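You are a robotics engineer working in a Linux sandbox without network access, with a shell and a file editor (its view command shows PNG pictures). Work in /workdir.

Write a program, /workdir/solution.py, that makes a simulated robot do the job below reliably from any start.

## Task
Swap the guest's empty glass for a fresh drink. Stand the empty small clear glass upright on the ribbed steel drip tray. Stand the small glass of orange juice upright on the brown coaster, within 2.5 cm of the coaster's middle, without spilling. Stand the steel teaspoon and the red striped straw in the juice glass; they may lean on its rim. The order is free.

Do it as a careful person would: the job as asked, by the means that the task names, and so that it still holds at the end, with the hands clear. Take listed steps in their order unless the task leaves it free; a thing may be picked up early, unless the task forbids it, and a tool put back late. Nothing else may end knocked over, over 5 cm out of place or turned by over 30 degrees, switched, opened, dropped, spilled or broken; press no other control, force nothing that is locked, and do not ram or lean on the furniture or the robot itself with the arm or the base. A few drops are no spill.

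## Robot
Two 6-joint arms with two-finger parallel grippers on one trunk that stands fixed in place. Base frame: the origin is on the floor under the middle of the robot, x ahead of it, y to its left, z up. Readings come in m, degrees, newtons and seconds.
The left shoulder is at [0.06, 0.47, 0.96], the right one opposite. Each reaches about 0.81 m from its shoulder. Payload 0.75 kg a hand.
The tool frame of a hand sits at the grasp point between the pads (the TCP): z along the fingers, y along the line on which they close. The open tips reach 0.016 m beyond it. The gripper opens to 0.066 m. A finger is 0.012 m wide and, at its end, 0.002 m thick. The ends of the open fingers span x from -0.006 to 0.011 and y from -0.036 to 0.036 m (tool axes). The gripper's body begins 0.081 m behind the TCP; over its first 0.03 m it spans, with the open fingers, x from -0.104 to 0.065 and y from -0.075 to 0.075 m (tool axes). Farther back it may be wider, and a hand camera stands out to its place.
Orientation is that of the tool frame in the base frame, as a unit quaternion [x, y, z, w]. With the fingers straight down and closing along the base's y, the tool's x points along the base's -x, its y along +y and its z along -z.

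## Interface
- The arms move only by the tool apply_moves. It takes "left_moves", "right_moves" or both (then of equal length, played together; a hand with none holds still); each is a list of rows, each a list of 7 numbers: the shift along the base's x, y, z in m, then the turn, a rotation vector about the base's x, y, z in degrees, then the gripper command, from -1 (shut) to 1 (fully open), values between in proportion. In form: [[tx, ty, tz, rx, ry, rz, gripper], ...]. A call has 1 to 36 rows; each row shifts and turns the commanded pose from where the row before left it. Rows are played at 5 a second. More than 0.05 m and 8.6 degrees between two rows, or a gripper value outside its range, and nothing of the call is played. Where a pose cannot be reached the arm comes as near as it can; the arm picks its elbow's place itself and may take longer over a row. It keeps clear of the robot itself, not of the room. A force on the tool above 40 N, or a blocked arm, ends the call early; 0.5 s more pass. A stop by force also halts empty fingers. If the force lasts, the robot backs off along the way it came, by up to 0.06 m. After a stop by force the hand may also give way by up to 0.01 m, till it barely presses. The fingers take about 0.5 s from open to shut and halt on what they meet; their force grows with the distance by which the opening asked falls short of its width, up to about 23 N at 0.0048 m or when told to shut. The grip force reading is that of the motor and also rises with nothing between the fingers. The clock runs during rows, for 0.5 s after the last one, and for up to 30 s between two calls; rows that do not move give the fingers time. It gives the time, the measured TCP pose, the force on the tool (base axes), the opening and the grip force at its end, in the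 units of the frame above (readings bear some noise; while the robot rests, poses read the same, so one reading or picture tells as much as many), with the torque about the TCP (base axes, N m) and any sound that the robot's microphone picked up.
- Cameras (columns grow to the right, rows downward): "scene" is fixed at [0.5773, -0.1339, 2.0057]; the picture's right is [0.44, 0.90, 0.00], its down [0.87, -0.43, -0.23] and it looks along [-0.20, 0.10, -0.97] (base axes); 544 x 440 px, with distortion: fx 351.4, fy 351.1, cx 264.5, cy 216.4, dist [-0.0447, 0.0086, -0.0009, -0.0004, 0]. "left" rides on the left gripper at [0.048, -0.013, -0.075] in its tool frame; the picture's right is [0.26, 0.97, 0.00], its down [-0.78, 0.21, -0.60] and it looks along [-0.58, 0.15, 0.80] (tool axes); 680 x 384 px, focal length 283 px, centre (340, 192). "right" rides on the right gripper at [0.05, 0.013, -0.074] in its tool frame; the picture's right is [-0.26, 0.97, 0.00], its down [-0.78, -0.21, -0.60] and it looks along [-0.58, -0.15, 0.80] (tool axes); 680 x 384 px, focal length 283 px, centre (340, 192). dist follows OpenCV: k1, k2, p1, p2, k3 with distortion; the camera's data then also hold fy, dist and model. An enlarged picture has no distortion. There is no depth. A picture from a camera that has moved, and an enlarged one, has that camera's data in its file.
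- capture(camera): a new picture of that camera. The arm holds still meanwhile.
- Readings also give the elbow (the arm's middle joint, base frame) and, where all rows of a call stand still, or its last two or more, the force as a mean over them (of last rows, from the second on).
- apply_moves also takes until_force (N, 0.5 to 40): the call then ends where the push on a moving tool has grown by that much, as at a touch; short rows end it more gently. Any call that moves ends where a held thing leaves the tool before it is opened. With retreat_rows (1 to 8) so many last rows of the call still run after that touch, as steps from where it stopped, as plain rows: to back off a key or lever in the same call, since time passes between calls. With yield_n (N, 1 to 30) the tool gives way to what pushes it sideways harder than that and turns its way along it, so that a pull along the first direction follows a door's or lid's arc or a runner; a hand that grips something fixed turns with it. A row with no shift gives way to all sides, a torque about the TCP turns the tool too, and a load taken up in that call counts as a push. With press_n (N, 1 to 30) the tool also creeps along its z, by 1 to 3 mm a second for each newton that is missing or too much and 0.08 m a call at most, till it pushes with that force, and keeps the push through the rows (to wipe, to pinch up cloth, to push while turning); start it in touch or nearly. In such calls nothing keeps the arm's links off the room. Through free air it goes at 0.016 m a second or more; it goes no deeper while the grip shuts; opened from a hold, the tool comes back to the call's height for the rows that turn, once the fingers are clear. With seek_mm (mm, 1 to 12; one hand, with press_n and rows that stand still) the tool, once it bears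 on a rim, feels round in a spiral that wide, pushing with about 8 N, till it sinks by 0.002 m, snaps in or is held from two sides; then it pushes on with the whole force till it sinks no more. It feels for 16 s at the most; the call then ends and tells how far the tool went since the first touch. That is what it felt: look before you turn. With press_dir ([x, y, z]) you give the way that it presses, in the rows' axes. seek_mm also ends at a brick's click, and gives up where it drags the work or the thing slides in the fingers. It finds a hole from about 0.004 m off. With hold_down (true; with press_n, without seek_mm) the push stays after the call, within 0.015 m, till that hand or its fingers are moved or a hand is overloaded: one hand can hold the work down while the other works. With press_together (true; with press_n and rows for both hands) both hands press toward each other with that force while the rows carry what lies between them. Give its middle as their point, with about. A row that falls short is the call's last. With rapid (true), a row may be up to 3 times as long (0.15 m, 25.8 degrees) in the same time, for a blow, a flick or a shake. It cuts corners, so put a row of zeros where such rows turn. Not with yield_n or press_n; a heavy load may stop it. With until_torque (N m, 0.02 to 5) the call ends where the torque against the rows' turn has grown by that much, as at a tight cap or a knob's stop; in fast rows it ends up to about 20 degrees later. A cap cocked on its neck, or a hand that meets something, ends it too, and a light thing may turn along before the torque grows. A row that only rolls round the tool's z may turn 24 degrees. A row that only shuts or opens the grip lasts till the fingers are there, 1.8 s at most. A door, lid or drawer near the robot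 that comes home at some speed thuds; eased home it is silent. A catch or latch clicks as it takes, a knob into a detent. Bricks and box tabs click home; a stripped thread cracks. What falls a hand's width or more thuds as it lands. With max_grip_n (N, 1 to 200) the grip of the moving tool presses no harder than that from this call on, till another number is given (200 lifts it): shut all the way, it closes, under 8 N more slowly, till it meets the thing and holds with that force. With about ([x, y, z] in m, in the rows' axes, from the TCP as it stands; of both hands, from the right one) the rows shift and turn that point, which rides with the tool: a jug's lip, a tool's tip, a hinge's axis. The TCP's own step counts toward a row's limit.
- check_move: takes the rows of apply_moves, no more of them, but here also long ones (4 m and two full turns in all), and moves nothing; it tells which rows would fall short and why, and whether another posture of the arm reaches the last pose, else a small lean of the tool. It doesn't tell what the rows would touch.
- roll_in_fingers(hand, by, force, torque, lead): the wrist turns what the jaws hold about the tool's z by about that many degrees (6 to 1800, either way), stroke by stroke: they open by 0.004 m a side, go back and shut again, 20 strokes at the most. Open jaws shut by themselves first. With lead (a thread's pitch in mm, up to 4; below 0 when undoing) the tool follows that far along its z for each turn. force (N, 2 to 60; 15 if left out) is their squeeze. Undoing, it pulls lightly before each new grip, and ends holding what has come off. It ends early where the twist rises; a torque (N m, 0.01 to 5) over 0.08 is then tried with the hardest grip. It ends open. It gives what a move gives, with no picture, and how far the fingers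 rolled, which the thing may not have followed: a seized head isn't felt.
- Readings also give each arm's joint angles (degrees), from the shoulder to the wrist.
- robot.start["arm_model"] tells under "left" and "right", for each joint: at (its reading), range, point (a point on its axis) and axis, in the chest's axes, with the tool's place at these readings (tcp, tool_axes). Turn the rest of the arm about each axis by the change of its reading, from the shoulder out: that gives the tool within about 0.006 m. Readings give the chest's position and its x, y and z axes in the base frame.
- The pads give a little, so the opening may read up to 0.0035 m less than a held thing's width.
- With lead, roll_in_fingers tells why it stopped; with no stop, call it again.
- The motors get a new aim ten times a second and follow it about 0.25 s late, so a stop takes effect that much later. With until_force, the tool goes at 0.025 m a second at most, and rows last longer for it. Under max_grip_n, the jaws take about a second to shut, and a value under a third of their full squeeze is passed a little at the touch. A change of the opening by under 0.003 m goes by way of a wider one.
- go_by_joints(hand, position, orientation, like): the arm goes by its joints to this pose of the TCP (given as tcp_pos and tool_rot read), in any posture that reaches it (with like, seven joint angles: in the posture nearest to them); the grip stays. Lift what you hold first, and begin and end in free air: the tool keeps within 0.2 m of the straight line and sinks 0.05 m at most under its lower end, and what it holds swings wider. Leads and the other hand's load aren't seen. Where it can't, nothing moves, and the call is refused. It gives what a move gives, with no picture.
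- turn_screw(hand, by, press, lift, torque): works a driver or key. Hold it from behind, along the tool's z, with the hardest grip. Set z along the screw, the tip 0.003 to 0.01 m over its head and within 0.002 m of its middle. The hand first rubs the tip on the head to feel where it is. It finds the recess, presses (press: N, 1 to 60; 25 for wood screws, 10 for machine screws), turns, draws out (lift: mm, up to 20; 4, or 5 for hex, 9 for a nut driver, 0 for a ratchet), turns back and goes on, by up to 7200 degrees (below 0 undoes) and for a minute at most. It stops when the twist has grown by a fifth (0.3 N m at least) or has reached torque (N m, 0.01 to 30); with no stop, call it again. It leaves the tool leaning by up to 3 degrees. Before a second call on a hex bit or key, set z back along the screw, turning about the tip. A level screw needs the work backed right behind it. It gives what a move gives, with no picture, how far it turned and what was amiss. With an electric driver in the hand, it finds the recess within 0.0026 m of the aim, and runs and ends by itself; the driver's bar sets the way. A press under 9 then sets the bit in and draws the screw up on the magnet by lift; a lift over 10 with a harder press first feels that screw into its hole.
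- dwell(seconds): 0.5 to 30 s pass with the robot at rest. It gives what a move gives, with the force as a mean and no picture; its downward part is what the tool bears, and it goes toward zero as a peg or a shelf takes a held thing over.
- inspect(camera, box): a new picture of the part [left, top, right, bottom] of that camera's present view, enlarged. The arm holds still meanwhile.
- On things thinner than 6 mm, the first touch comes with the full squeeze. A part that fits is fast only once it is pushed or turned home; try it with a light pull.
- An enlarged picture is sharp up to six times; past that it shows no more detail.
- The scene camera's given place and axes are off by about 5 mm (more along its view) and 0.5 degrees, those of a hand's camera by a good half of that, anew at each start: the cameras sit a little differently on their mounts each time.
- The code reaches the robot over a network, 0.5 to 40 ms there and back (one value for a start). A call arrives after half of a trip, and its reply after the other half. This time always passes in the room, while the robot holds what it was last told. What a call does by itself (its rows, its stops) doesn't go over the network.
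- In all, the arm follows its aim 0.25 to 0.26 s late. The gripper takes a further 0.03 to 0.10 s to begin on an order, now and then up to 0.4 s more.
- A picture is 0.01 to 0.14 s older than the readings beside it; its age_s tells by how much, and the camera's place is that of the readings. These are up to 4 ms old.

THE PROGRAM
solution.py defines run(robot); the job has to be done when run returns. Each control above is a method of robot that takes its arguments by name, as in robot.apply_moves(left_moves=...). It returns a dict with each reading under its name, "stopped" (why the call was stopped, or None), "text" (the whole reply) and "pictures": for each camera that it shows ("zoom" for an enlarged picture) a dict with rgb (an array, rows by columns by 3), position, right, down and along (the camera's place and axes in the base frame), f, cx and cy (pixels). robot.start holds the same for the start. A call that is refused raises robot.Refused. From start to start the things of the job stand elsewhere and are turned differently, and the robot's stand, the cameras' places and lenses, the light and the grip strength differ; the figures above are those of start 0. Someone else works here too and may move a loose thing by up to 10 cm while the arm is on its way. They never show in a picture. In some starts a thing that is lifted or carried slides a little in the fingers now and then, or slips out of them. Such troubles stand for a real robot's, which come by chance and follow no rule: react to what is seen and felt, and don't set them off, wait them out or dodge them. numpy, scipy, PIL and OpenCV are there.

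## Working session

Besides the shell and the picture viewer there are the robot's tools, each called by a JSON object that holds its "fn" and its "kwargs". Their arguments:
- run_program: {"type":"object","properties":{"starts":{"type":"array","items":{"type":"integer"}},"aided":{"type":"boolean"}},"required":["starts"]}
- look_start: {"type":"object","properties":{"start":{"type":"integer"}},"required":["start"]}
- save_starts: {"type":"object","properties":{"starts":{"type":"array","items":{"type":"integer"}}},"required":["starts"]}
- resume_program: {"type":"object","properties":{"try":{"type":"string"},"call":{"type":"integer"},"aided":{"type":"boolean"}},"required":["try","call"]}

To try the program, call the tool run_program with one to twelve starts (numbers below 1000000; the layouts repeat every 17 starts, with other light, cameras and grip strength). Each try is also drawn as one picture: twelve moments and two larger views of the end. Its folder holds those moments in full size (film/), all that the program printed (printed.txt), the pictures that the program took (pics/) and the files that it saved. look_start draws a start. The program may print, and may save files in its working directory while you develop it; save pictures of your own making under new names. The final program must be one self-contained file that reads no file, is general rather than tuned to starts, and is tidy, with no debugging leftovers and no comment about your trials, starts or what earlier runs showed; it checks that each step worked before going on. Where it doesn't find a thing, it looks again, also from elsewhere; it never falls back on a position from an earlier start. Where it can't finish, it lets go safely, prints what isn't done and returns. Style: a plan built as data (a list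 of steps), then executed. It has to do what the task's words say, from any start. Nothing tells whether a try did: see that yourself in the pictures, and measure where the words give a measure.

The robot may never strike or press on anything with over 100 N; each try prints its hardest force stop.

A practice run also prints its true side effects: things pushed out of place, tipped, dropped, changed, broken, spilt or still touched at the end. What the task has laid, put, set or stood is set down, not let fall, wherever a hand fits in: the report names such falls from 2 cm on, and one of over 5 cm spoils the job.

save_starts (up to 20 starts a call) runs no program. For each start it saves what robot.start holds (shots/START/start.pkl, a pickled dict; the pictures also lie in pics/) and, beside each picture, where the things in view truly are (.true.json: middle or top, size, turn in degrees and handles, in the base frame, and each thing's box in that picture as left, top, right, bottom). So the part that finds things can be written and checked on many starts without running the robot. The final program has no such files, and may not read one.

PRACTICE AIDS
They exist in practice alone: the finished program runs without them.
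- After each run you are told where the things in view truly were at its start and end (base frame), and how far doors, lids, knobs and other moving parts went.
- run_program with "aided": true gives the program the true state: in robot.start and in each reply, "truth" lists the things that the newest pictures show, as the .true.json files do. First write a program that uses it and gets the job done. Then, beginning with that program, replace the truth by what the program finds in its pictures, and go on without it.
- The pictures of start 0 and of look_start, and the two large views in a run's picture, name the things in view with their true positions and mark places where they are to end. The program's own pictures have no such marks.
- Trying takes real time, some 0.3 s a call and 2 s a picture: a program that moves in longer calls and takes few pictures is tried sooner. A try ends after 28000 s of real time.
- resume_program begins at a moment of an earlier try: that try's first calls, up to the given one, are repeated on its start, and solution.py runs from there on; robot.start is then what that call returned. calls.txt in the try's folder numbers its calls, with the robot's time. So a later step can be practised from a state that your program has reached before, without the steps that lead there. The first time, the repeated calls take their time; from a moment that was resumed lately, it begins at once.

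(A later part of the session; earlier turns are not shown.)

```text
[71 95s] after | true [0.452, 0.094, 0.97] yaw -20.0 tilt 130 z [0.911, 1.029]
[71 95s] rod straw right flip False pitch 20 roll 0
[79 103s] touched True nominal z 0.9171 tcp [0.451, -0.357, 0.919] miss [0, 0, 8] w 30.0 | true [0.511, -0.33, 0.903] yaw 24.0 tilt 0 z [0.9, 0.906]
[80 104s] shut tcp [0.452, -0.352, 0.919] miss [1, 5, 8] w 4.5 | true [0.51, -0.32, 0.905] yaw 27.0 tilt 23 z [0.899, 0.911]
[81 106s] lifted tcp [0.45, -0.356, 0.947] miss [0, 1, 0] w 4.5 | true [0.509, -0.325, 0.932] yaw 27.0 tilt 23 z [0.928, 0.937] | mine [0.508, -0.33, 0.932] yaw 25 el 1 footz 0.930
[84 114s] entry tcp [0.417, 0.025, 1.155] miss [0, 0, 0] w 4.5 | true [0.431, 0.062, 1.085] yaw 31.0 tilt 103 z [0.995, 1.175] | mine [0.433, 0.056, 1.1] yaw 39 el 63 footz 1.012
[87 118s] final tcp [0.426, 0.033, 1.072] miss [-1, 0, 11] w 4.5 | true [0.438, 0.069, 1.002] yaw 31.0 tilt 103 z [0.913, 1.092] | mine [0.442, 0.065, 1.018] yaw 40 el 62 footz 0.931
[88 119s] released tcp [0.427, 0.034, 1.063] miss [0, 0, 1] w 24.2 | true [0.435, 0.079, 0.997] yaw 25.0 tilt 106 z [0.913, 1.081]
[90 125s] parked tcp [0.265, -0.646, 1.136] miss [-2, -2, 16] w 24.2 | true [0.435, 0.079, 0.997] yaw 25.0 tilt 106 z [0.913, 1.081]
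[91 125s] after | true [0.435, 0.079, 0.997] yaw 25.0 tilt 106 z [0.913, 1.081]

start 24: the program ran to its end; ended at 158 s after 112 calls; force stops 0; side effects: none; picture: runs/006_start24/film.png
truly, at the start (base frame, m): small glass middle [0.41, 0.021, 0.949], turned -90.0 degrees; steel drip tray middle [0.429, 0.212, 0.905], turned 2.0 degrees; small glass middle [0.391, -0.158, 0.943], turned -67.0 degrees; coaster middle [0.41, 0.021, 0.903], turned -90.0 degrees; teaspoon middle [0.56, -0.218, 0.907], turned -123.0 degrees; small glass top [0.391, -0.158, 0.908], turned -67.0 degrees; paper straw middle [0.541, -0.324, 0.903], turned 173.0 degrees
truly, at the end (base frame, m): small glass middle [0.433, 0.205, 0.954], turned -66.0 degrees; steel drip tray middle [0.429, 0.212, 0.905], turned 2.0 degrees; small glass middle [0.412, 0.028, 0.949], turned -62.0 degrees; coaster middle [0.41, 0.022, 0.903], turned -90.0 degrees; teaspoon middle [0.404, 0.043, 0.97], turned -55.0 degrees; small glass top [0.412, 0.028, 0.914], turned -62.0 degrees; paper straw middle [0.375, 0.023, 0.999], turned 169.0 degrees
[0.478, -0.21, 0.907] yaw -49.0 tilt 0 z [0.9, 0.914]
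[73 98s] rod spoon right flip False pitch 20 roll 0
[80 108s] touched True nominal z 0.9171 tcp [0.446, -0.172, 0.92] miss [1, -1, 5] w 31.1 | true [0.478, -0.21, 0.907] yaw -49.0 tilt 0 z [0.9, 0.914]
[81 109s] shut tcp [0.446, -0.172, 0.92] miss [1, 0, 5] w 8.0 | true [0.478, -0.211, 0.907] yaw -50.0 tilt 4 z [0.899, 0.915]
[82 110s] lifted tcp [0.446, -0.171, 0.943] miss [1, 1, -4] w 8.0 | true [0.477, -0.211, 0.923] yaw -51.0 tilt 9 z [0.906, 0.94] | mine [0.479, -0.208, 0.932] yaw -49 el 0 footz 0.931
[85 117s] entry tcp [0.384, 0.065, 1.123] miss [1, 0, 0] w 8.0 | true [0.398, 0.061, 1.072] yaw -54.0 tilt 74 z [1.001, 1.142] | mine [0.397, 0.056, 1.075] yaw -60 el 63 footz 1.013
[88 121s] final tcp [0.389, 0.051, 1.035] miss [-1, -3, 5] w 8.0 | true [0.403, 0.046, 0.983] yaw -54.0 tilt 75 z [0.912, 1.053] | mine [0.402, 0.042, 0.986] yaw -60 el 63 footz 0.924
[89 122s] released tcp [0.39, 0.05, 1.033] miss [0, -4, 3] w 23.8 | true [0.403, 0.042, 0.97] yaw -55.0 tilt 55 z [0.909, 1.032]
[91 129s] parked tcp [0.267, -0.646, 1.136] miss [0, -2, 16] w 23.8 | true [0.403, 0.042, 0.97] yaw -55.0 tilt 55 z [0.909, 1.032]
[93 129s] after | true [0.403, 0.042, 0.97] yaw -55.0 tilt 55 z [0.909, 1.032]
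[93 129s] rod straw right flip False pitch 20 roll 0
[100 137s] touched True nominal z 0.9171 tcp [0.476, -0.316, 0.919] miss [1, 0, 4] w 30.5 | true [0.541, -0.324, 0.903] yaw 173.0 tilt 0 z [0.9, 0.906]
[101 138s] shut tcp [0.477, -0.32, 0.919] miss [1, -4, 4] w 4.6 | true [0.542, -0.333, 0.903] yaw 170.0 tilt 68 z [0.899, 0.907]
[102 140s] lifted tcp [0.478, -0.316, 0.946] miss [3, 0, -1] w 4.6 | true [0.543, -0.329, 0.929] yaw 170.0 tilt 68 z [0.925, 0.934] | mine [0.542, -0.324, 0.932] yaw -7 el 0 footz 0.931
[105 147s] entry tcp [0.345, 0.016, 1.16] miss [1, 1, -1] w 4.6 | true [0.368, 0.027, 1.099] yaw 176.0 tilt 66 z [1.008, 1.189] | mine [0.368, 0.028, 1.1] yaw -0 el 63 footz 1.013
[108 150s] final tcp [0.357, 0.015, 1.069] miss [0, -1, 2] w 4.6 | true [0.382, 0.024, 1.008] yaw 175.0 tilt 65 z [0.918, 1.098] | mine [0.38, 0.027, 1.009] yaw 1 el 63 footz 0.921
[109 151s] released tcp [0.357, 0.015, 1.067] miss [0, -1, 0] w 24.5 | true [0.375, 0.023, 0.999] yaw 169.0 tilt 57 z [0.917, 1.081]
[111 158s] parked tcp [0.265, -0.646, 1.133] miss [-2, -2, 13] w 24.5 | true [0.375, 0.023, 0.999] yaw 169.0 tilt 57 z [0.917, 1.081]
[112 158s] after | true [0.375, 0.023, 0.999] yaw 169.0 tilt 57 z [0.917, 1.081]

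start 25: the program ran to its end; ended at 217 s after 142 calls; force stops 0; side effects: none; picture: runs/006_start25/film.png
truly, at the start (base frame, m): small glass middle [0.41, -0.003, 0.949], turned -90.0 degrees; steel drip tray middle [0.464, 0.318, 0.905], turned 148.0 degrees; small glass middle [0.387, -0.23, 0.943], turned 146.0 degrees; coaster middle [0.41, -0.003, 0.903], turned -90.0 degrees; teaspoon middle [0.573, -0.197, 0.907], turned 140.0 degrees; small glass top [0.387, -0.23, 0.908], turned 146.0 degrees; paper straw middle [0.569, -0.413, 0.903], turned -14.0 degrees
truly, at the end (base frame, m): small glass middle [0.469, 0.312, 0.954], turned -73.0 degrees; steel drip tray middle [0.464, 0.318, 0.905], turned 148.0 degrees; small glass middle [0.399, -0.007, 0.949], turned 179.0 degrees; coaster middle [0.41, -0.003, 0.903], turned -90.0 degrees; teaspoon middle [0.414, 0.001, 0.972], turned -158.0 degrees; small glass top [0.399, -0.007, 0.914], turned 179.0 degrees; paper straw middle [0.39, 0.014, 1.005], turned -85.0 degrees
w 5.0 tilt 5 z [0.899, 0.915]
[98 145s] rod spoon right flip False pitch 10 roll 0
[106 155s] touched True nominal z 0.9168 tcp [0.342, -0.128, 0.917] miss [0, 0, 6] w 31.0 | true [0.39, -0.124, 0.907] yaw 5.0 tilt 5 z [0.899, 0.915]
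[107 156s] shut tcp [0.344, -0.13, 0.917] miss [2, -2, 6] w 7.9 | true [0.394, -0.13, 0.908] yaw 1.0 tilt 21 z [0.896, 0.919]
[108 158s] lifted tcp [0.344, -0.129, 0.942] miss [2, 0, -5] w 1.8 | true [0.393, -0.128, 0.936] yaw -1.0 tilt 86 z [0.914, 0.958] | mine [0.39, -0.125, 0.93] yaw 5 el 1 footz 0.929
[112 170s] entry tcp [0.447, 0.012, 1.121] miss [0, 1, -1] w 1.8 | true [0.431, -0.002, 1.073] yaw -168.0 tilt 95 z [1.008, 1.137] | mine [0.437, 0.008, 1.075] yaw -159 el 62 footz 1.013
[115 174s] final tcp [0.432, 0.005, 1.033] miss [-2, -1, 5] w 1.8 | true [0.418, -0.009, 0.984] yaw -170.0 tilt 96 z [0.92, 1.049] | mine [0.422, 0.002, 0.987] yaw -161 el 63 footz 0.924
[116 175s] released tcp [0.432, 0.005, 1.032] miss [-2, -1, 5] w 24.0 | true [0.415, -0.003, 0.972] yaw -164.0 tilt 80 z [0.906, 1.038]
[119 185s] parked tcp [0.268, -0.646, 1.135] miss [1, -3, 15] w 24.0 | true [0.415, -0.002, 0.972] yaw -163.0 tilt 80 z [0.906, 1.038]
[121 185s] after | true [0.415, -0.002, 0.972] yaw -163.0 tilt 80 z [0.906, 1.038]
[121 185s] rod straw right flip False pitch 10 roll 0
[129 194s] touched True nominal z 0.9168 tcp [0.508, -0.398, 0.918] miss [0, 0, 7] w 30.3 | true [0.569, -0.413, 0.903] yaw -14.0 tilt 0 z [0.9, 0.906]
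[130 195s] shut tcp [0.508, -0.404, 0.918] miss [1, -6, 7] w 4.6 | true [0.568, -0.424, 0.906] yaw -17.0 tilt 25 z [0.901, 0.911]
[131 196s] lifted tcp [0.507, -0.4, 0.942] miss [0, -3, -5] w 4.6 | true [0.567, -0.42, 0.929] yaw -18.0 tilt 25 z [0.923, 0.934] | mine [0.566, -0.416, 0.927] yaw -15 el 1 footz 0.926
[135 205s] entry tcp [0.384, 0.053, 1.159] miss [1, 1, -2] w 4.6 | true [0.39, 0.03, 1.1] yaw -89.0 tilt 64 z [1.01, 1.189] | mine [0.392, 0.038, 1.098] yaw -81 el 63 footz 1.011
[138 209s] final tcp [0.384, 0.036, 1.073] miss [-2, -3, 6] w 4.6 | true [0.391, 0.014, 1.014] yaw -88.0 tilt 64 z [0.924, 1.104] | mine [0.392, 0.022, 1.013] yaw -79 el 63 footz 0.925
[139 210s] released tcp [0.384, 0.036, 1.072] miss [-1, -3, 5] w 23.6 | true [0.39, 0.014, 1.005] yaw -85.0 tilt 63 z [0.916, 1.093]
[141 217s] parked tcp [0.266, -0.647, 1.135] miss [0, -3, 15] w 23.6 | true [0.39, 0.014, 1.005] yaw -85.0 tilt 63 z [0.916, 1.093]
[142 217s] after | true [0.39, 0.014, 1.005] yaw -85.0 tilt 63 z [0.916, 1.093]

start 26: the program ran to its end; ended at 177 s after 120 calls; force stops 2, the hardest at 40 N; side effects: none; picture: runs/006_start26/film.png
truly, at the start (base frame, m): small glass middle [0.41, 0.178, 0.949], turned -90.0 degrees; steel drip tray middle [0.574, 0.415, 0.905], turned 147.0 degrees; small glass middle [0.54, 0.093, 0.943], turned -54.0 degrees; coaster middle [0.41, 0.178, 0.903], turned -90.0 degrees; teaspoon middle [0.514, -0.061, 0.907], turned -42.0 degrees; small glass top [0.54, 0.093, 0.908], turned -54.0 degrees; paper straw middle [0.504, -0.187, 0.903], turned 6.0 degrees
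truly, at the end (base frame, m): small glass middle [0.576, 0.412, 0.954], turned -58.0 degrees; steel drip tray middle [0.574, 0.415, 0.905], turned 147.0 degrees; small glass middle [0.412, 0.168, 0.949], turned -46.0 degrees; coaster middle [0.41, 0.178, 0.903], turned -90.0 degrees; teaspoon middle [0.428, 0.159, 0.971], turned 178.0 degrees; small glass top [0.412, 0.168, 0.914], turned -46.0 degrees; paper straw middle [0.413, 0.139, 0.998], turned 95.0 degrees
8, 0.644, 1.128] miss [1, 1, 8] w 24.8 | true [0.429, 0.169, 0.97] yaw -170.0 tilt 55 z [0.909, 1.032]
[69 104s] after | true [0.429, 0.169, 0.97] yaw -170.0 tilt 55 z [0.909, 1.032]
[69 104s] rod straw right flip False pitch 30 roll 0
[77 113s] touched True nominal z 0.9169 tcp [0.437, -0.193, 0.917] miss [0, 1, 7] w 31.0 | true [0.504, -0.187, 0.903] yaw 6.0 tilt 0 z [0.9, 0.906]
[78 114s] TROUBLE the right arm stopped: stopped in row 1 (right hand): the force on the tool passed its limit at 40 N (the readings are from after the stop); the commanded pose is now the measured one | true [0.505, -0.186, 0.903] yaw 6.0 tilt 11 z [0.899, 0.906]
[81 120s] after | true [0.505, -0.187, 0.903] yaw 6.0 tilt 23 z [0.899, 0.907]
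[82 120s] rod straw right flip False pitch 30 roll 0
[90 131s] touched True nominal z 0.9169 tcp [0.438, -0.194, 0.917] miss [1, 0, 6] w 30.5 | true [0.505, -0.187, 0.903] yaw 6.0 tilt 23 z [0.899, 0.907]
[91 132s] TROUBLE the right arm stopped: stopped in row 1 (right hand): the force on the tool passed its limit at 40 N (the readings are from after the stop); the commanded pose is now the measured one | true [0.506, -0.187, 0.903] yaw 5.0 tilt 23 z [0.899, 0.907]
[95 138s] after | true [0.506, -0.187, 0.903] yaw 5.0 tilt 23 z [0.899, 0.907]
[96 138s] rod straw right flip False pitch 30 roll 0
[104 147s] touched True nominal z 0.9169 tcp [0.439, -0.193, 0.918] miss [1, 0, 7] w 30.3 | true [0.506, -0.187, 0.903] yaw 5.0 tilt 23 z [0.899, 0.907]
[105 148s] shut tcp [0.442, -0.196, 0.917] miss [4, -3, 6] w 4.3 | true [0.508, -0.188, 0.904] yaw 4.0 tilt 21 z [0.9, 0.909]
[106 150s] lifted tcp [0.438, -0.193, 0.943] miss [0, 0, -4] w 4.3 | true [0.504, -0.186, 0.929] yaw 4.0 tilt 21 z [0.924, 0.934] | mine [0.502, -0.188, 0.927] yaw 5 el 1 footz 0.925
[111 161s] entry tcp [0.411, 0.092, 1.156] miss [0, 1, -1] w 4.3 | true [0.418, 0.128, 1.101] yaw 98.0 tilt 84 z [1.013, 1.19] | mine [0.42, 0.125, 1.1] yaw 101 el 63 footz 1.012
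[114 165s] final tcp [0.407, 0.102, 1.064] miss [-1, -2, 0] w 4.3 | true [0.414, 0.139, 1.009] yaw 98.0 tilt 84 z [0.92, 1.097] | mine [0.416, 0.135, 1.007] yaw 100 el 63 footz 0.919
[115 167s] released tcp [0.407, 0.102, 1.064] miss [-1, -2, 0] w 24.2 | true [0.414, 0.14, 0.999] yaw 96.0 tilt 83 z [0.914, 1.084]
[118 177s] parked tcp [0.264, -0.649, 1.138] miss [-2, -6, 18] w 24.2 | true [0.413, 0.139, 0.998] yaw 95.0 tilt 83 z [0.914, 1.083]
[120 177s] after | true [0.413, 0.139, 0.998] yaw 95.0 tilt 83 z [0.914, 1.083]

start 27: the program ran to its end; ended at 222 s after 159 calls; force stops 0; side effects: none; picture: runs/006_start27/film.png
truly, at the start (base frame, m): small glass middle [0.585, 0.14, 0.949], turned -90.0 degrees; steel drip tray middle [0.603, 0.42, 0.905], turned 153.0 degrees; small glass middle [0.469, -0.084, 0.943], turned 70.0 degrees; coaster middle [0.585, 0.14, 0.903], turned -90.0 degrees; teaspoon middle [0.64, -0.144, 0.907], turned -157.0 degrees; paper straw middle [0.592, -0.286, 0.903], turned -128.0 degrees
truly, at the end (base frame, m): small glass middle [0.612, 0.419, 0.954], turned -73.0 degrees; steel drip tray middle [0.603, 0.42, 0.905], turned 153.0 degrees; small glass middle [0.594, 0.135, 0.949], turned 89.0 degrees; coaster middle [0.586, 0.14, 0.903], turned -90.0 degrees; teaspoon middle [0.578, 0.128, 0.971], turned 38.0 degrees; small glass top [0.594, 0.135, 0.914], turned 89.0 degrees; paper straw middle [0.573, 0.135, 1.003], turned -7.0 degrees
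, 0.989] yaw 60 el 63 footz 0.926
[113 153s] released tcp [0.566, 0.115, 1.036] miss [-1, 3, 7] w 24.2 | true [0.581, 0.123, 0.971] yaw 33.0 tilt 56 z [0.908, 1.033]
[115 159s] parked tcp [0.264, 0.645, 1.136] miss [-3, 2, 16] w 24.2 | true [0.581, 0.123, 0.971] yaw 33.0 tilt 56 z [0.908, 1.033]
[117 159s] after | true [0.581, 0.123, 0.971] yaw 33.0 tilt 56 z [0.908, 1.033]
[117 159s] direct inf relayed 2.0 Thing(name='straw', pos=array([ 0.48 , -0.105,  0.9  ]), yaw=np.float64(-1.1780972450961724), score=0.0, standing=None)
[117 159s] rod straw right flip False pitch -15 roll 0
[126 172s] touched True nominal z 0.9170 tcp [0.59, -0.291, 0.915] miss [1, -2, 8] w 29.5 | true [0.592, -0.286, 0.903] yaw -128.0 tilt 0 z [0.9, 0.906]
[127 173s] shut tcp [0.594, -0.295, 0.915] miss [4, -7, 8] w 4.6 | true [0.597, -0.291, 0.904] yaw -131.0 tilt 162 z [0.9, 0.909]
[128 174s] lifted tcp [0.592, -0.289, 0.948] miss [2, 0, 1] w 4.5 | true [0.595, -0.285, 0.937] yaw -130.0 tilt 160 z [0.932, 0.942] | mine [0.596, -0.285, 0.934] yaw -128 el -1 footz 0.936
[135 183s] laid tcp [0.485, -0.107, 0.915] miss [4, 1, 8] w 29.5 | true [0.479, -0.102, 0.903] yaw -70.0 tilt 157 z [0.899, 0.907]
[138 190s] after | true [0.479, -0.102, 0.903] yaw -70.0 tilt 157 z [0.899, 0.907]
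[139 190s] rod straw left flip False pitch 30 roll 0
[147 202s] touched True nominal z 0.9169 tcp [0.454, -0.038, 0.916] miss [-1, 0, 5] w 29.5 | true [0.479, -0.102, 0.903] yaw -70.0 tilt 157 z [0.899, 0.907]
[148 203s] shut tcp [0.457, -0.037, 0.915] miss [2, 1, 4] w 4.2 | true [0.489, -0.098, 0.904] yaw -69.0 tilt 153 z [0.899, 0.909]
[149 204s] lifted tcp [0.455, -0.038, 0.939] miss [0, 0, -8] w 4.2 | true [0.486, -0.1, 0.927] yaw -69.0 tilt 152 z [0.92, 0.934] | mine [0.479, -0.102, 0.923] yaw -70 el 1 footz 0.922
[151 212s] entry tcp [0.523, 0.149, 1.164] miss [2, 0, 0] w 4.2 | true [0.553, 0.139, 1.108] yaw -13.0 tilt 82 z [1.018, 1.199] | mine [0.55, 0.135, 1.101] yaw 0 el 64 footz 1.012
[154 216s] final tcp [0.533, 0.15, 1.071] miss [-2, 0, 2] w 4.2 | true [0.568, 0.139, 1.018] yaw -12.0 tilt 81 z [0.928, 1.109] | mine [0.561, 0.135, 1.008] yaw 0 el 63 footz 0.921
[155 217s] released tcp [0.534, 0.15, 1.07] miss [-1, 0, 1] w 24.4 | true [0.573, 0.135, 1.003] yaw -7.0 tilt 83 z [0.914, 1.092]
[157 222s] parked tcp [0.264, 0.643, 1.134] miss [-3, 0, 14] w 24.4 | true [0.573, 0.135, 1.003] yaw -7.0 tilt 83 z [0.914, 1.092]
[159 222s] after | true [0.573, 0.135, 1.003] yaw -7.0 tilt 83 z [0.914, 1.092]

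start 28: the program ran to its end; ended at 259 s after 176 calls; force stops 2, the hardest at 40 N; side effects: none; picture: runs/006_start28/film.png
truly, at the start (base frame, m): small glass middle [0.46, 0.249, 0.949], turned -90.0 degrees; steel drip tray middle [0.607, 0.442, 0.905], turned -154.0 degrees; small glass middle [0.588, 0.089, 0.943], turned -5.0 degrees; coaster middle [0.46, 0.249, 0.903], turned -90.0 degrees; teaspoon middle [0.539, -0.075, 0.907], turned -105.0 degrees; small glass top [0.588, 0.089, 0.908], turned -5.0 degrees; paper straw middle [0.534, -0.227, 0.903], turned 5.0 degrees
truly, at the end (base frame, m): small glass middle [0.611, 0.44, 0.954], turned -42.0 degrees; steel drip tray middle [0.607, 0.442, 0.905], turned -154.0 degrees; small glass middle [0.461, 0.248, 0.949], turned 23.0 degrees; coaster middle [0.461, 0.249, 0.903], turned -90.0 degrees; teaspoon middle [0.476, 0.258, 0.973], turned -165.0 degrees; small glass top [0.461, 0.248, 0.914], turned 23.0 degrees; paper straw middle [0.47, 0.281, 0.996], turned 75.0 degrees
2] yaw -160 el 63 footz 0.920
[128 177s] released tcp [0.486, 0.264, 1.036] miss [-3, 0, -1] w 23.7 | true [0.476, 0.256, 0.972] yaw -157.0 tilt 106 z [0.907, 1.037]
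[130 186s] parked tcp [0.266, 0.643, 1.129] miss [-1, 0, 9] w 23.7 | true [0.476, 0.256, 0.972] yaw -157.0 tilt 106 z [0.907, 1.037]
[132 186s] after | true [0.476, 0.256, 0.972] yaw -157.0 tilt 106 z [0.907, 1.037]
[132 186s] direct inf relayed 1.2 Thing(name='straw', pos=array([ 0.48 , -0.105,  0.9  ]), yaw=np.float64(1.9634954084936207), score=0.0, standing=None)
[132 186s] rod straw right flip False pitch -15 roll 0
[142 202s] touched True nominal z 0.9170 tcp [0.53, -0.228, 0.916] miss [0, -1, 5] w 29.7 | true [0.534, -0.227, 0.903] yaw 5.0 tilt 0 z [0.9, 0.906]
[143 203s] shut tcp [0.53, -0.224, 0.915] miss [-1, 4, 4] w 4.4 | true [0.534, -0.222, 0.903] yaw 9.0 tilt 106 z [0.899, 0.907]
[144 204s] lifted tcp [0.531, -0.227, 0.941] miss [0, 0, -6] w 4.4 | true [0.535, -0.226, 0.929] yaw 8.0 tilt 105 z [0.924, 0.934] | mine [0.534, -0.227, 0.927] yaw -175 el -1 footz 0.929
[151 220s] laid tcp [0.485, -0.107, 0.922] miss [3, 1, 7] w 29.3 | true [0.481, -0.107, 0.903] yaw 115.0 tilt 113 z [0.899, 0.907]
[154 227s] after | true [0.481, -0.107, 0.903] yaw 115.0 tilt 113 z [0.899, 0.907]
[155 227s] rod straw left flip False pitch 30 roll 0
[163 238s] touched True nominal z 0.9169 tcp [0.452, -0.046, 0.916] miss [0, -1, 5] w 30.0 | true [0.481, -0.107, 0.903] yaw 115.0 tilt 113 z [0.899, 0.907]
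[164 239s] shut tcp [0.456, -0.044, 0.916] miss [4, 2, 5] w 4.5 | true [0.489, -0.103, 0.905] yaw 117.0 tilt 116 z [0.899, 0.91]
[165 240s] lifted tcp [0.452, -0.046, 0.94] miss [0, -1, -7] w 4.5 | true [0.483, -0.107, 0.928] yaw 116.0 tilt 117 z [0.921, 0.936] | mine [0.48, -0.108, 0.924] yaw -65 el 1 footz 0.922
[168 247s] entry tcp [0.467, 0.311, 1.169] miss [1, 0, 1] w 4.5 | true [0.466, 0.289, 1.096] yaw 81.0 tilt 90 z [1.008, 1.184] | mine [0.469, 0.291, 1.102] yaw -100 el 63 footz 1.015
[171 251s] final tcp [0.462, 0.299, 1.079] miss [-2, 1, 6] w 4.5 | true [0.461, 0.278, 1.006] yaw 83.0 tilt 90 z [0.918, 1.094] | mine [0.465, 0.28, 1.013] yaw -99 el 63 footz 0.925
[172 252s] released tcp [0.462, 0.299, 1.078] miss [-2, 1, 5] w 24.2 | true [0.47, 0.281, 0.996] yaw 75.0 tilt 92 z [0.915, 1.076]
[174 259s] parked tcp [0.266, 0.646, 1.126] miss [-1, 2, 6] w 24.2 | true [0.47, 0.281, 0.996] yaw 75.0 tilt 92 z [0.915, 1.076]
[176 259s] after | true [0.47, 0.281, 0.996] yaw 75.0 tilt 92 z [0.915, 1.076]
```

```bash
cd /workdir; grep -E "MOVED|TROUBLE|relayed|Error" runs/006_*/printed.txt | cut -c1-260
```

```text
runs/006_start17/printed.txt:[48 59s] direct 3.8 relayed 1.4 Thing(name='spoon', pos=array([ 0.48 , -0.105,  0.9  ]), yaw=np.float64(-1.1780972450961724), score=0.0, standing=None)
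runs/006_start18/printed.txt:[47 64s] direct inf relayed 2.5 Thing(name='spoon', pos=array([ 0.48 , -0.105,  0.9  ]), yaw=np.float64(-1.1780972450961724), score=0.0, standing=None)
runs/006_start18/printed.txt:[50 71s] MOVED tcp [0.576, -0.114, 0.944] miss [-2, -1, -12] w 65.8 | true [0.558, -0.1, 0.907] yaw -154.0 tilt 6 z [0.898, 0.916]
runs/006_start18/printed.txt:[50 71s] TROUBLE the spoon is not under the hand | true [0.558, -0.1, 0.907] yaw -154.0 tilt 6 z [0.898, 0.916]
runs/006_start18/printed.txt:[54 78s] direct inf relayed 1.6 Thing(name='spoon', pos=array([ 0.48 , -0.105,  0.9  ]), yaw=np.float64(-1.1780972450961724), score=0.0, standing=None)
runs/006_start18/printed.txt:[87 133s] TROUBLE the left arm stopped: stopped in row 1 (left hand): the force on the tool passed its limit at 40 N (the readings are from after the stop); the commanded pose is now the measured one | true [0.479, -0.106, 0.907] y
runs/006_start18/printed.txt:[101 154s] TROUBLE the fingers missed the spoon | true [0.48, -0.108, 0.907] yaw -77.0 tilt 13 z [0.897, 0.918]
runs/006_start18/printed.txt:[114 173s] TROUBLE the left arm stopped: stopped in row 1 (left hand): the force on the tool passed its limit at 40 N (the readings are from after the stop); the commanded pose is now the measured one | true [0.483, -0.11, 0.907] y
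runs/006_start19/printed.txt:[59 77s] TROUBLE the fingers missed the spoon | true [0.502, -0.008, 0.907] yaw -1.0 tilt 5 z [0.899, 0.915]
runs/006_start19/printed.txt:[85 118s] direct inf relayed 1.2 Thing(name='straw', pos=array([ 0.48 , -0.105,  0.9  ]), yaw=np.float64(1.9634954084936207), score=0.0, standing=None)
runs/006_start20/printed.txt:[49 56s] direct 4.0 relayed 1.8 Thing(name='spoon', pos=array([5.15000000e-01, 3.33066907e-16, 9.00000000e-01]), yaw=np.float64(0.0), score=0.0, standing=None)
runs/006_start20/printed.txt:[82 106s] TROUBLE the fingers missed the spoon | true [0.52, -0.009, 0.907] yaw 8.0 tilt 13 z [0.897, 0.918]
runs/006_start20/printed.txt:[108 146s] direct inf relayed 0.9 Thing(name='straw', pos=array([ 0.48 , -0.105,  0.9  ]), yaw=np.float64(1.9634954084936207), score=0.0, standing=None)
runs/006_start21/printed.txt:[46 58s] direct 4.6 relayed 2.8 Thing(name='spoon', pos=array([ 0.48 , -0.105,  0.9  ]), yaw=np.float64(-1.1780972450961724), score=0.0, standing=None)
runs/006_start21/printed.txt:[73 106s] MOVED tcp [0.45, -0.044, 0.946] miss [-2, 1, -9] w 65.8 | true [0.507, -0.056, 0.907] yaw -76.0 tilt 13 z [0.897, 0.918]
runs/006_start21/printed.txt:[73 106s] TROUBLE the spoon is not under the hand | true [0.507, -0.056, 0.907] yaw -76.0 tilt 13 z [0.897, 0.918]
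runs/006_start21/printed.txt:[78 113s] direct 3.5 relayed 2.7 Thing(name='spoon', pos=array([ 0.48 , -0.035,  0.9  ]), yaw=np.float64(-0.7853981633974483), score=0.0, standing=None)
runs/006_start21/printed.txt:[107 161s] TROUBLE the right arm stopped: stopped in row 1 (right hand): the force on the tool passed its limit at 40 N (the readings are from after the stop); the commanded pose is now the measured one | true [0.554, -0.307, 0.903
runs/006_start22/printed.txt:[63 79s] TROUBLE the fingers missed the spoon | true [0.542, -0.302, 0.947] yaw 180.0 tilt 80 z [0.927, 0.967]
runs/006_start24/printed.txt:[51 66s] direct inf relayed 1.0 Thing(name='spoon', pos=array([ 0.48, -0.21,  0.9 ]), yaw=np.float64(-0.7853981633974483), score=0.0, standing=None)
runs/006_start25/printed.txt:[61 85s] TROUBLE the fingers missed the spoon | true [0.572, -0.197, 0.907] yaw 142.0 tilt 13 z [0.897, 0.918]
runs/006_start25/printed.txt:[76 108s] TROUBLE the fingers missed the spoon | true [0.573, -0.195, 0.907] yaw 141.0 tilt 13 z [0.897, 0.918]
runs/006_start25/printed.txt:[93 139s] TROUBLE the right arm stopped: stopped in row 31 (right hand): the held thing left the tool; the commanded pose is now the measured one | true [0.39, -0.124, 0.907] yaw 5.0 tilt 5 z [0.899, 0.915]
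runs/006_start26/printed.txt:[78 114s] TROUBLE the right arm stopped: stopped in row 1 (right hand): the force on the tool passed its limit at 40 N (the readings are from after the stop); the commanded pose is now the measured one | true [0.505, -0.186, 0.903]
runs/006_start26/printed.txt:[91 132s] TROUBLE the right arm stopped: stopped in row 1 (right hand): the force on the tool passed its limit at 40 N (the readings are from after the stop); the commanded pose is now the measured one | true [0.506, -0.187, 0.903]
runs/006_start27/printed.txt:[53 66s] direct inf relayed 2.4 Thing(name='spoon', pos=array([ 0.48, -0.07,  0.9 ]), yaw=np.float64(-1.1780972450961724), score=0.0, standing=None)
runs/006_start27/printed.txt:[88 115s] TROUBLE the fingers missed the spoon | true [0.482, -0.07, 0.937] yaw -71.0 tilt 87 z [0.918, 0.956]
runs/006_start27/printed.txt:[117 159s] direct inf relayed 2.0 Thing(name='straw', pos=array([ 0.48 , -0.105,  0.9  ]), yaw=np.float64(-1.1780972450961724), score=0.0, standing=None)
runs/006_start28/printed.txt:[47 62s] direct inf relayed 1.2 Thing(name='spoon', pos=array([ 0.48 , -0.035,  0.9  ]), yaw=np.float64(-1.5707963267948966), score=0.0, standing=None)
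runs/006_start28/printed.txt:[55 74s] TROUBLE the right arm stopped: stopped in row 1 (right hand): the force on the tool passed its limit at 40 N (the readings are from after the stop); the commanded pose is now the measured one | true [0.533, -0.073, 0.907] 
runs/006_start28/printed.txt:[59 81s] direct inf relayed 1.3 Thing(name='spoon', pos=array([ 0.48 , -0.035,  0.9  ]), yaw=np.float64(-1.5707963267948966), score=0.0, standing=None)
runs/006_start28/printed.txt:[67 92s] TROUBLE the right arm stopped: stopped in row 1 (right hand): the force on the tool passed its limit at 40 N (the readings are from after the stop); the commanded pose is now the measured one | true [0.53, -0.072, 0.907] y
runs/006_start28/printed.txt:[72 99s] direct 4.3 relayed 1.4 Thing(name='spoon', pos=array([ 0.48 , -0.035,  0.9  ]), yaw=np.float64(-1.5707963267948966), score=0.0, standing=None)
runs/006_start28/printed.txt:[102 141s] TROUBLE the left arm stopped: stopped in row 3 (left hand): the held thing left the tool; the commanded pose is now the measured one | true [0.479, -0.035, 0.907] yaw -91.0 tilt 18 z [0.896, 0.919]
runs/006_start28/printed.txt:[132 186s] direct inf relayed 1.2 Thing(name='straw', pos=array([ 0.48 , -0.105,  0.9  ]), yaw=np.float64(1.9634954084936207), score=0.0, standing=None)
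```

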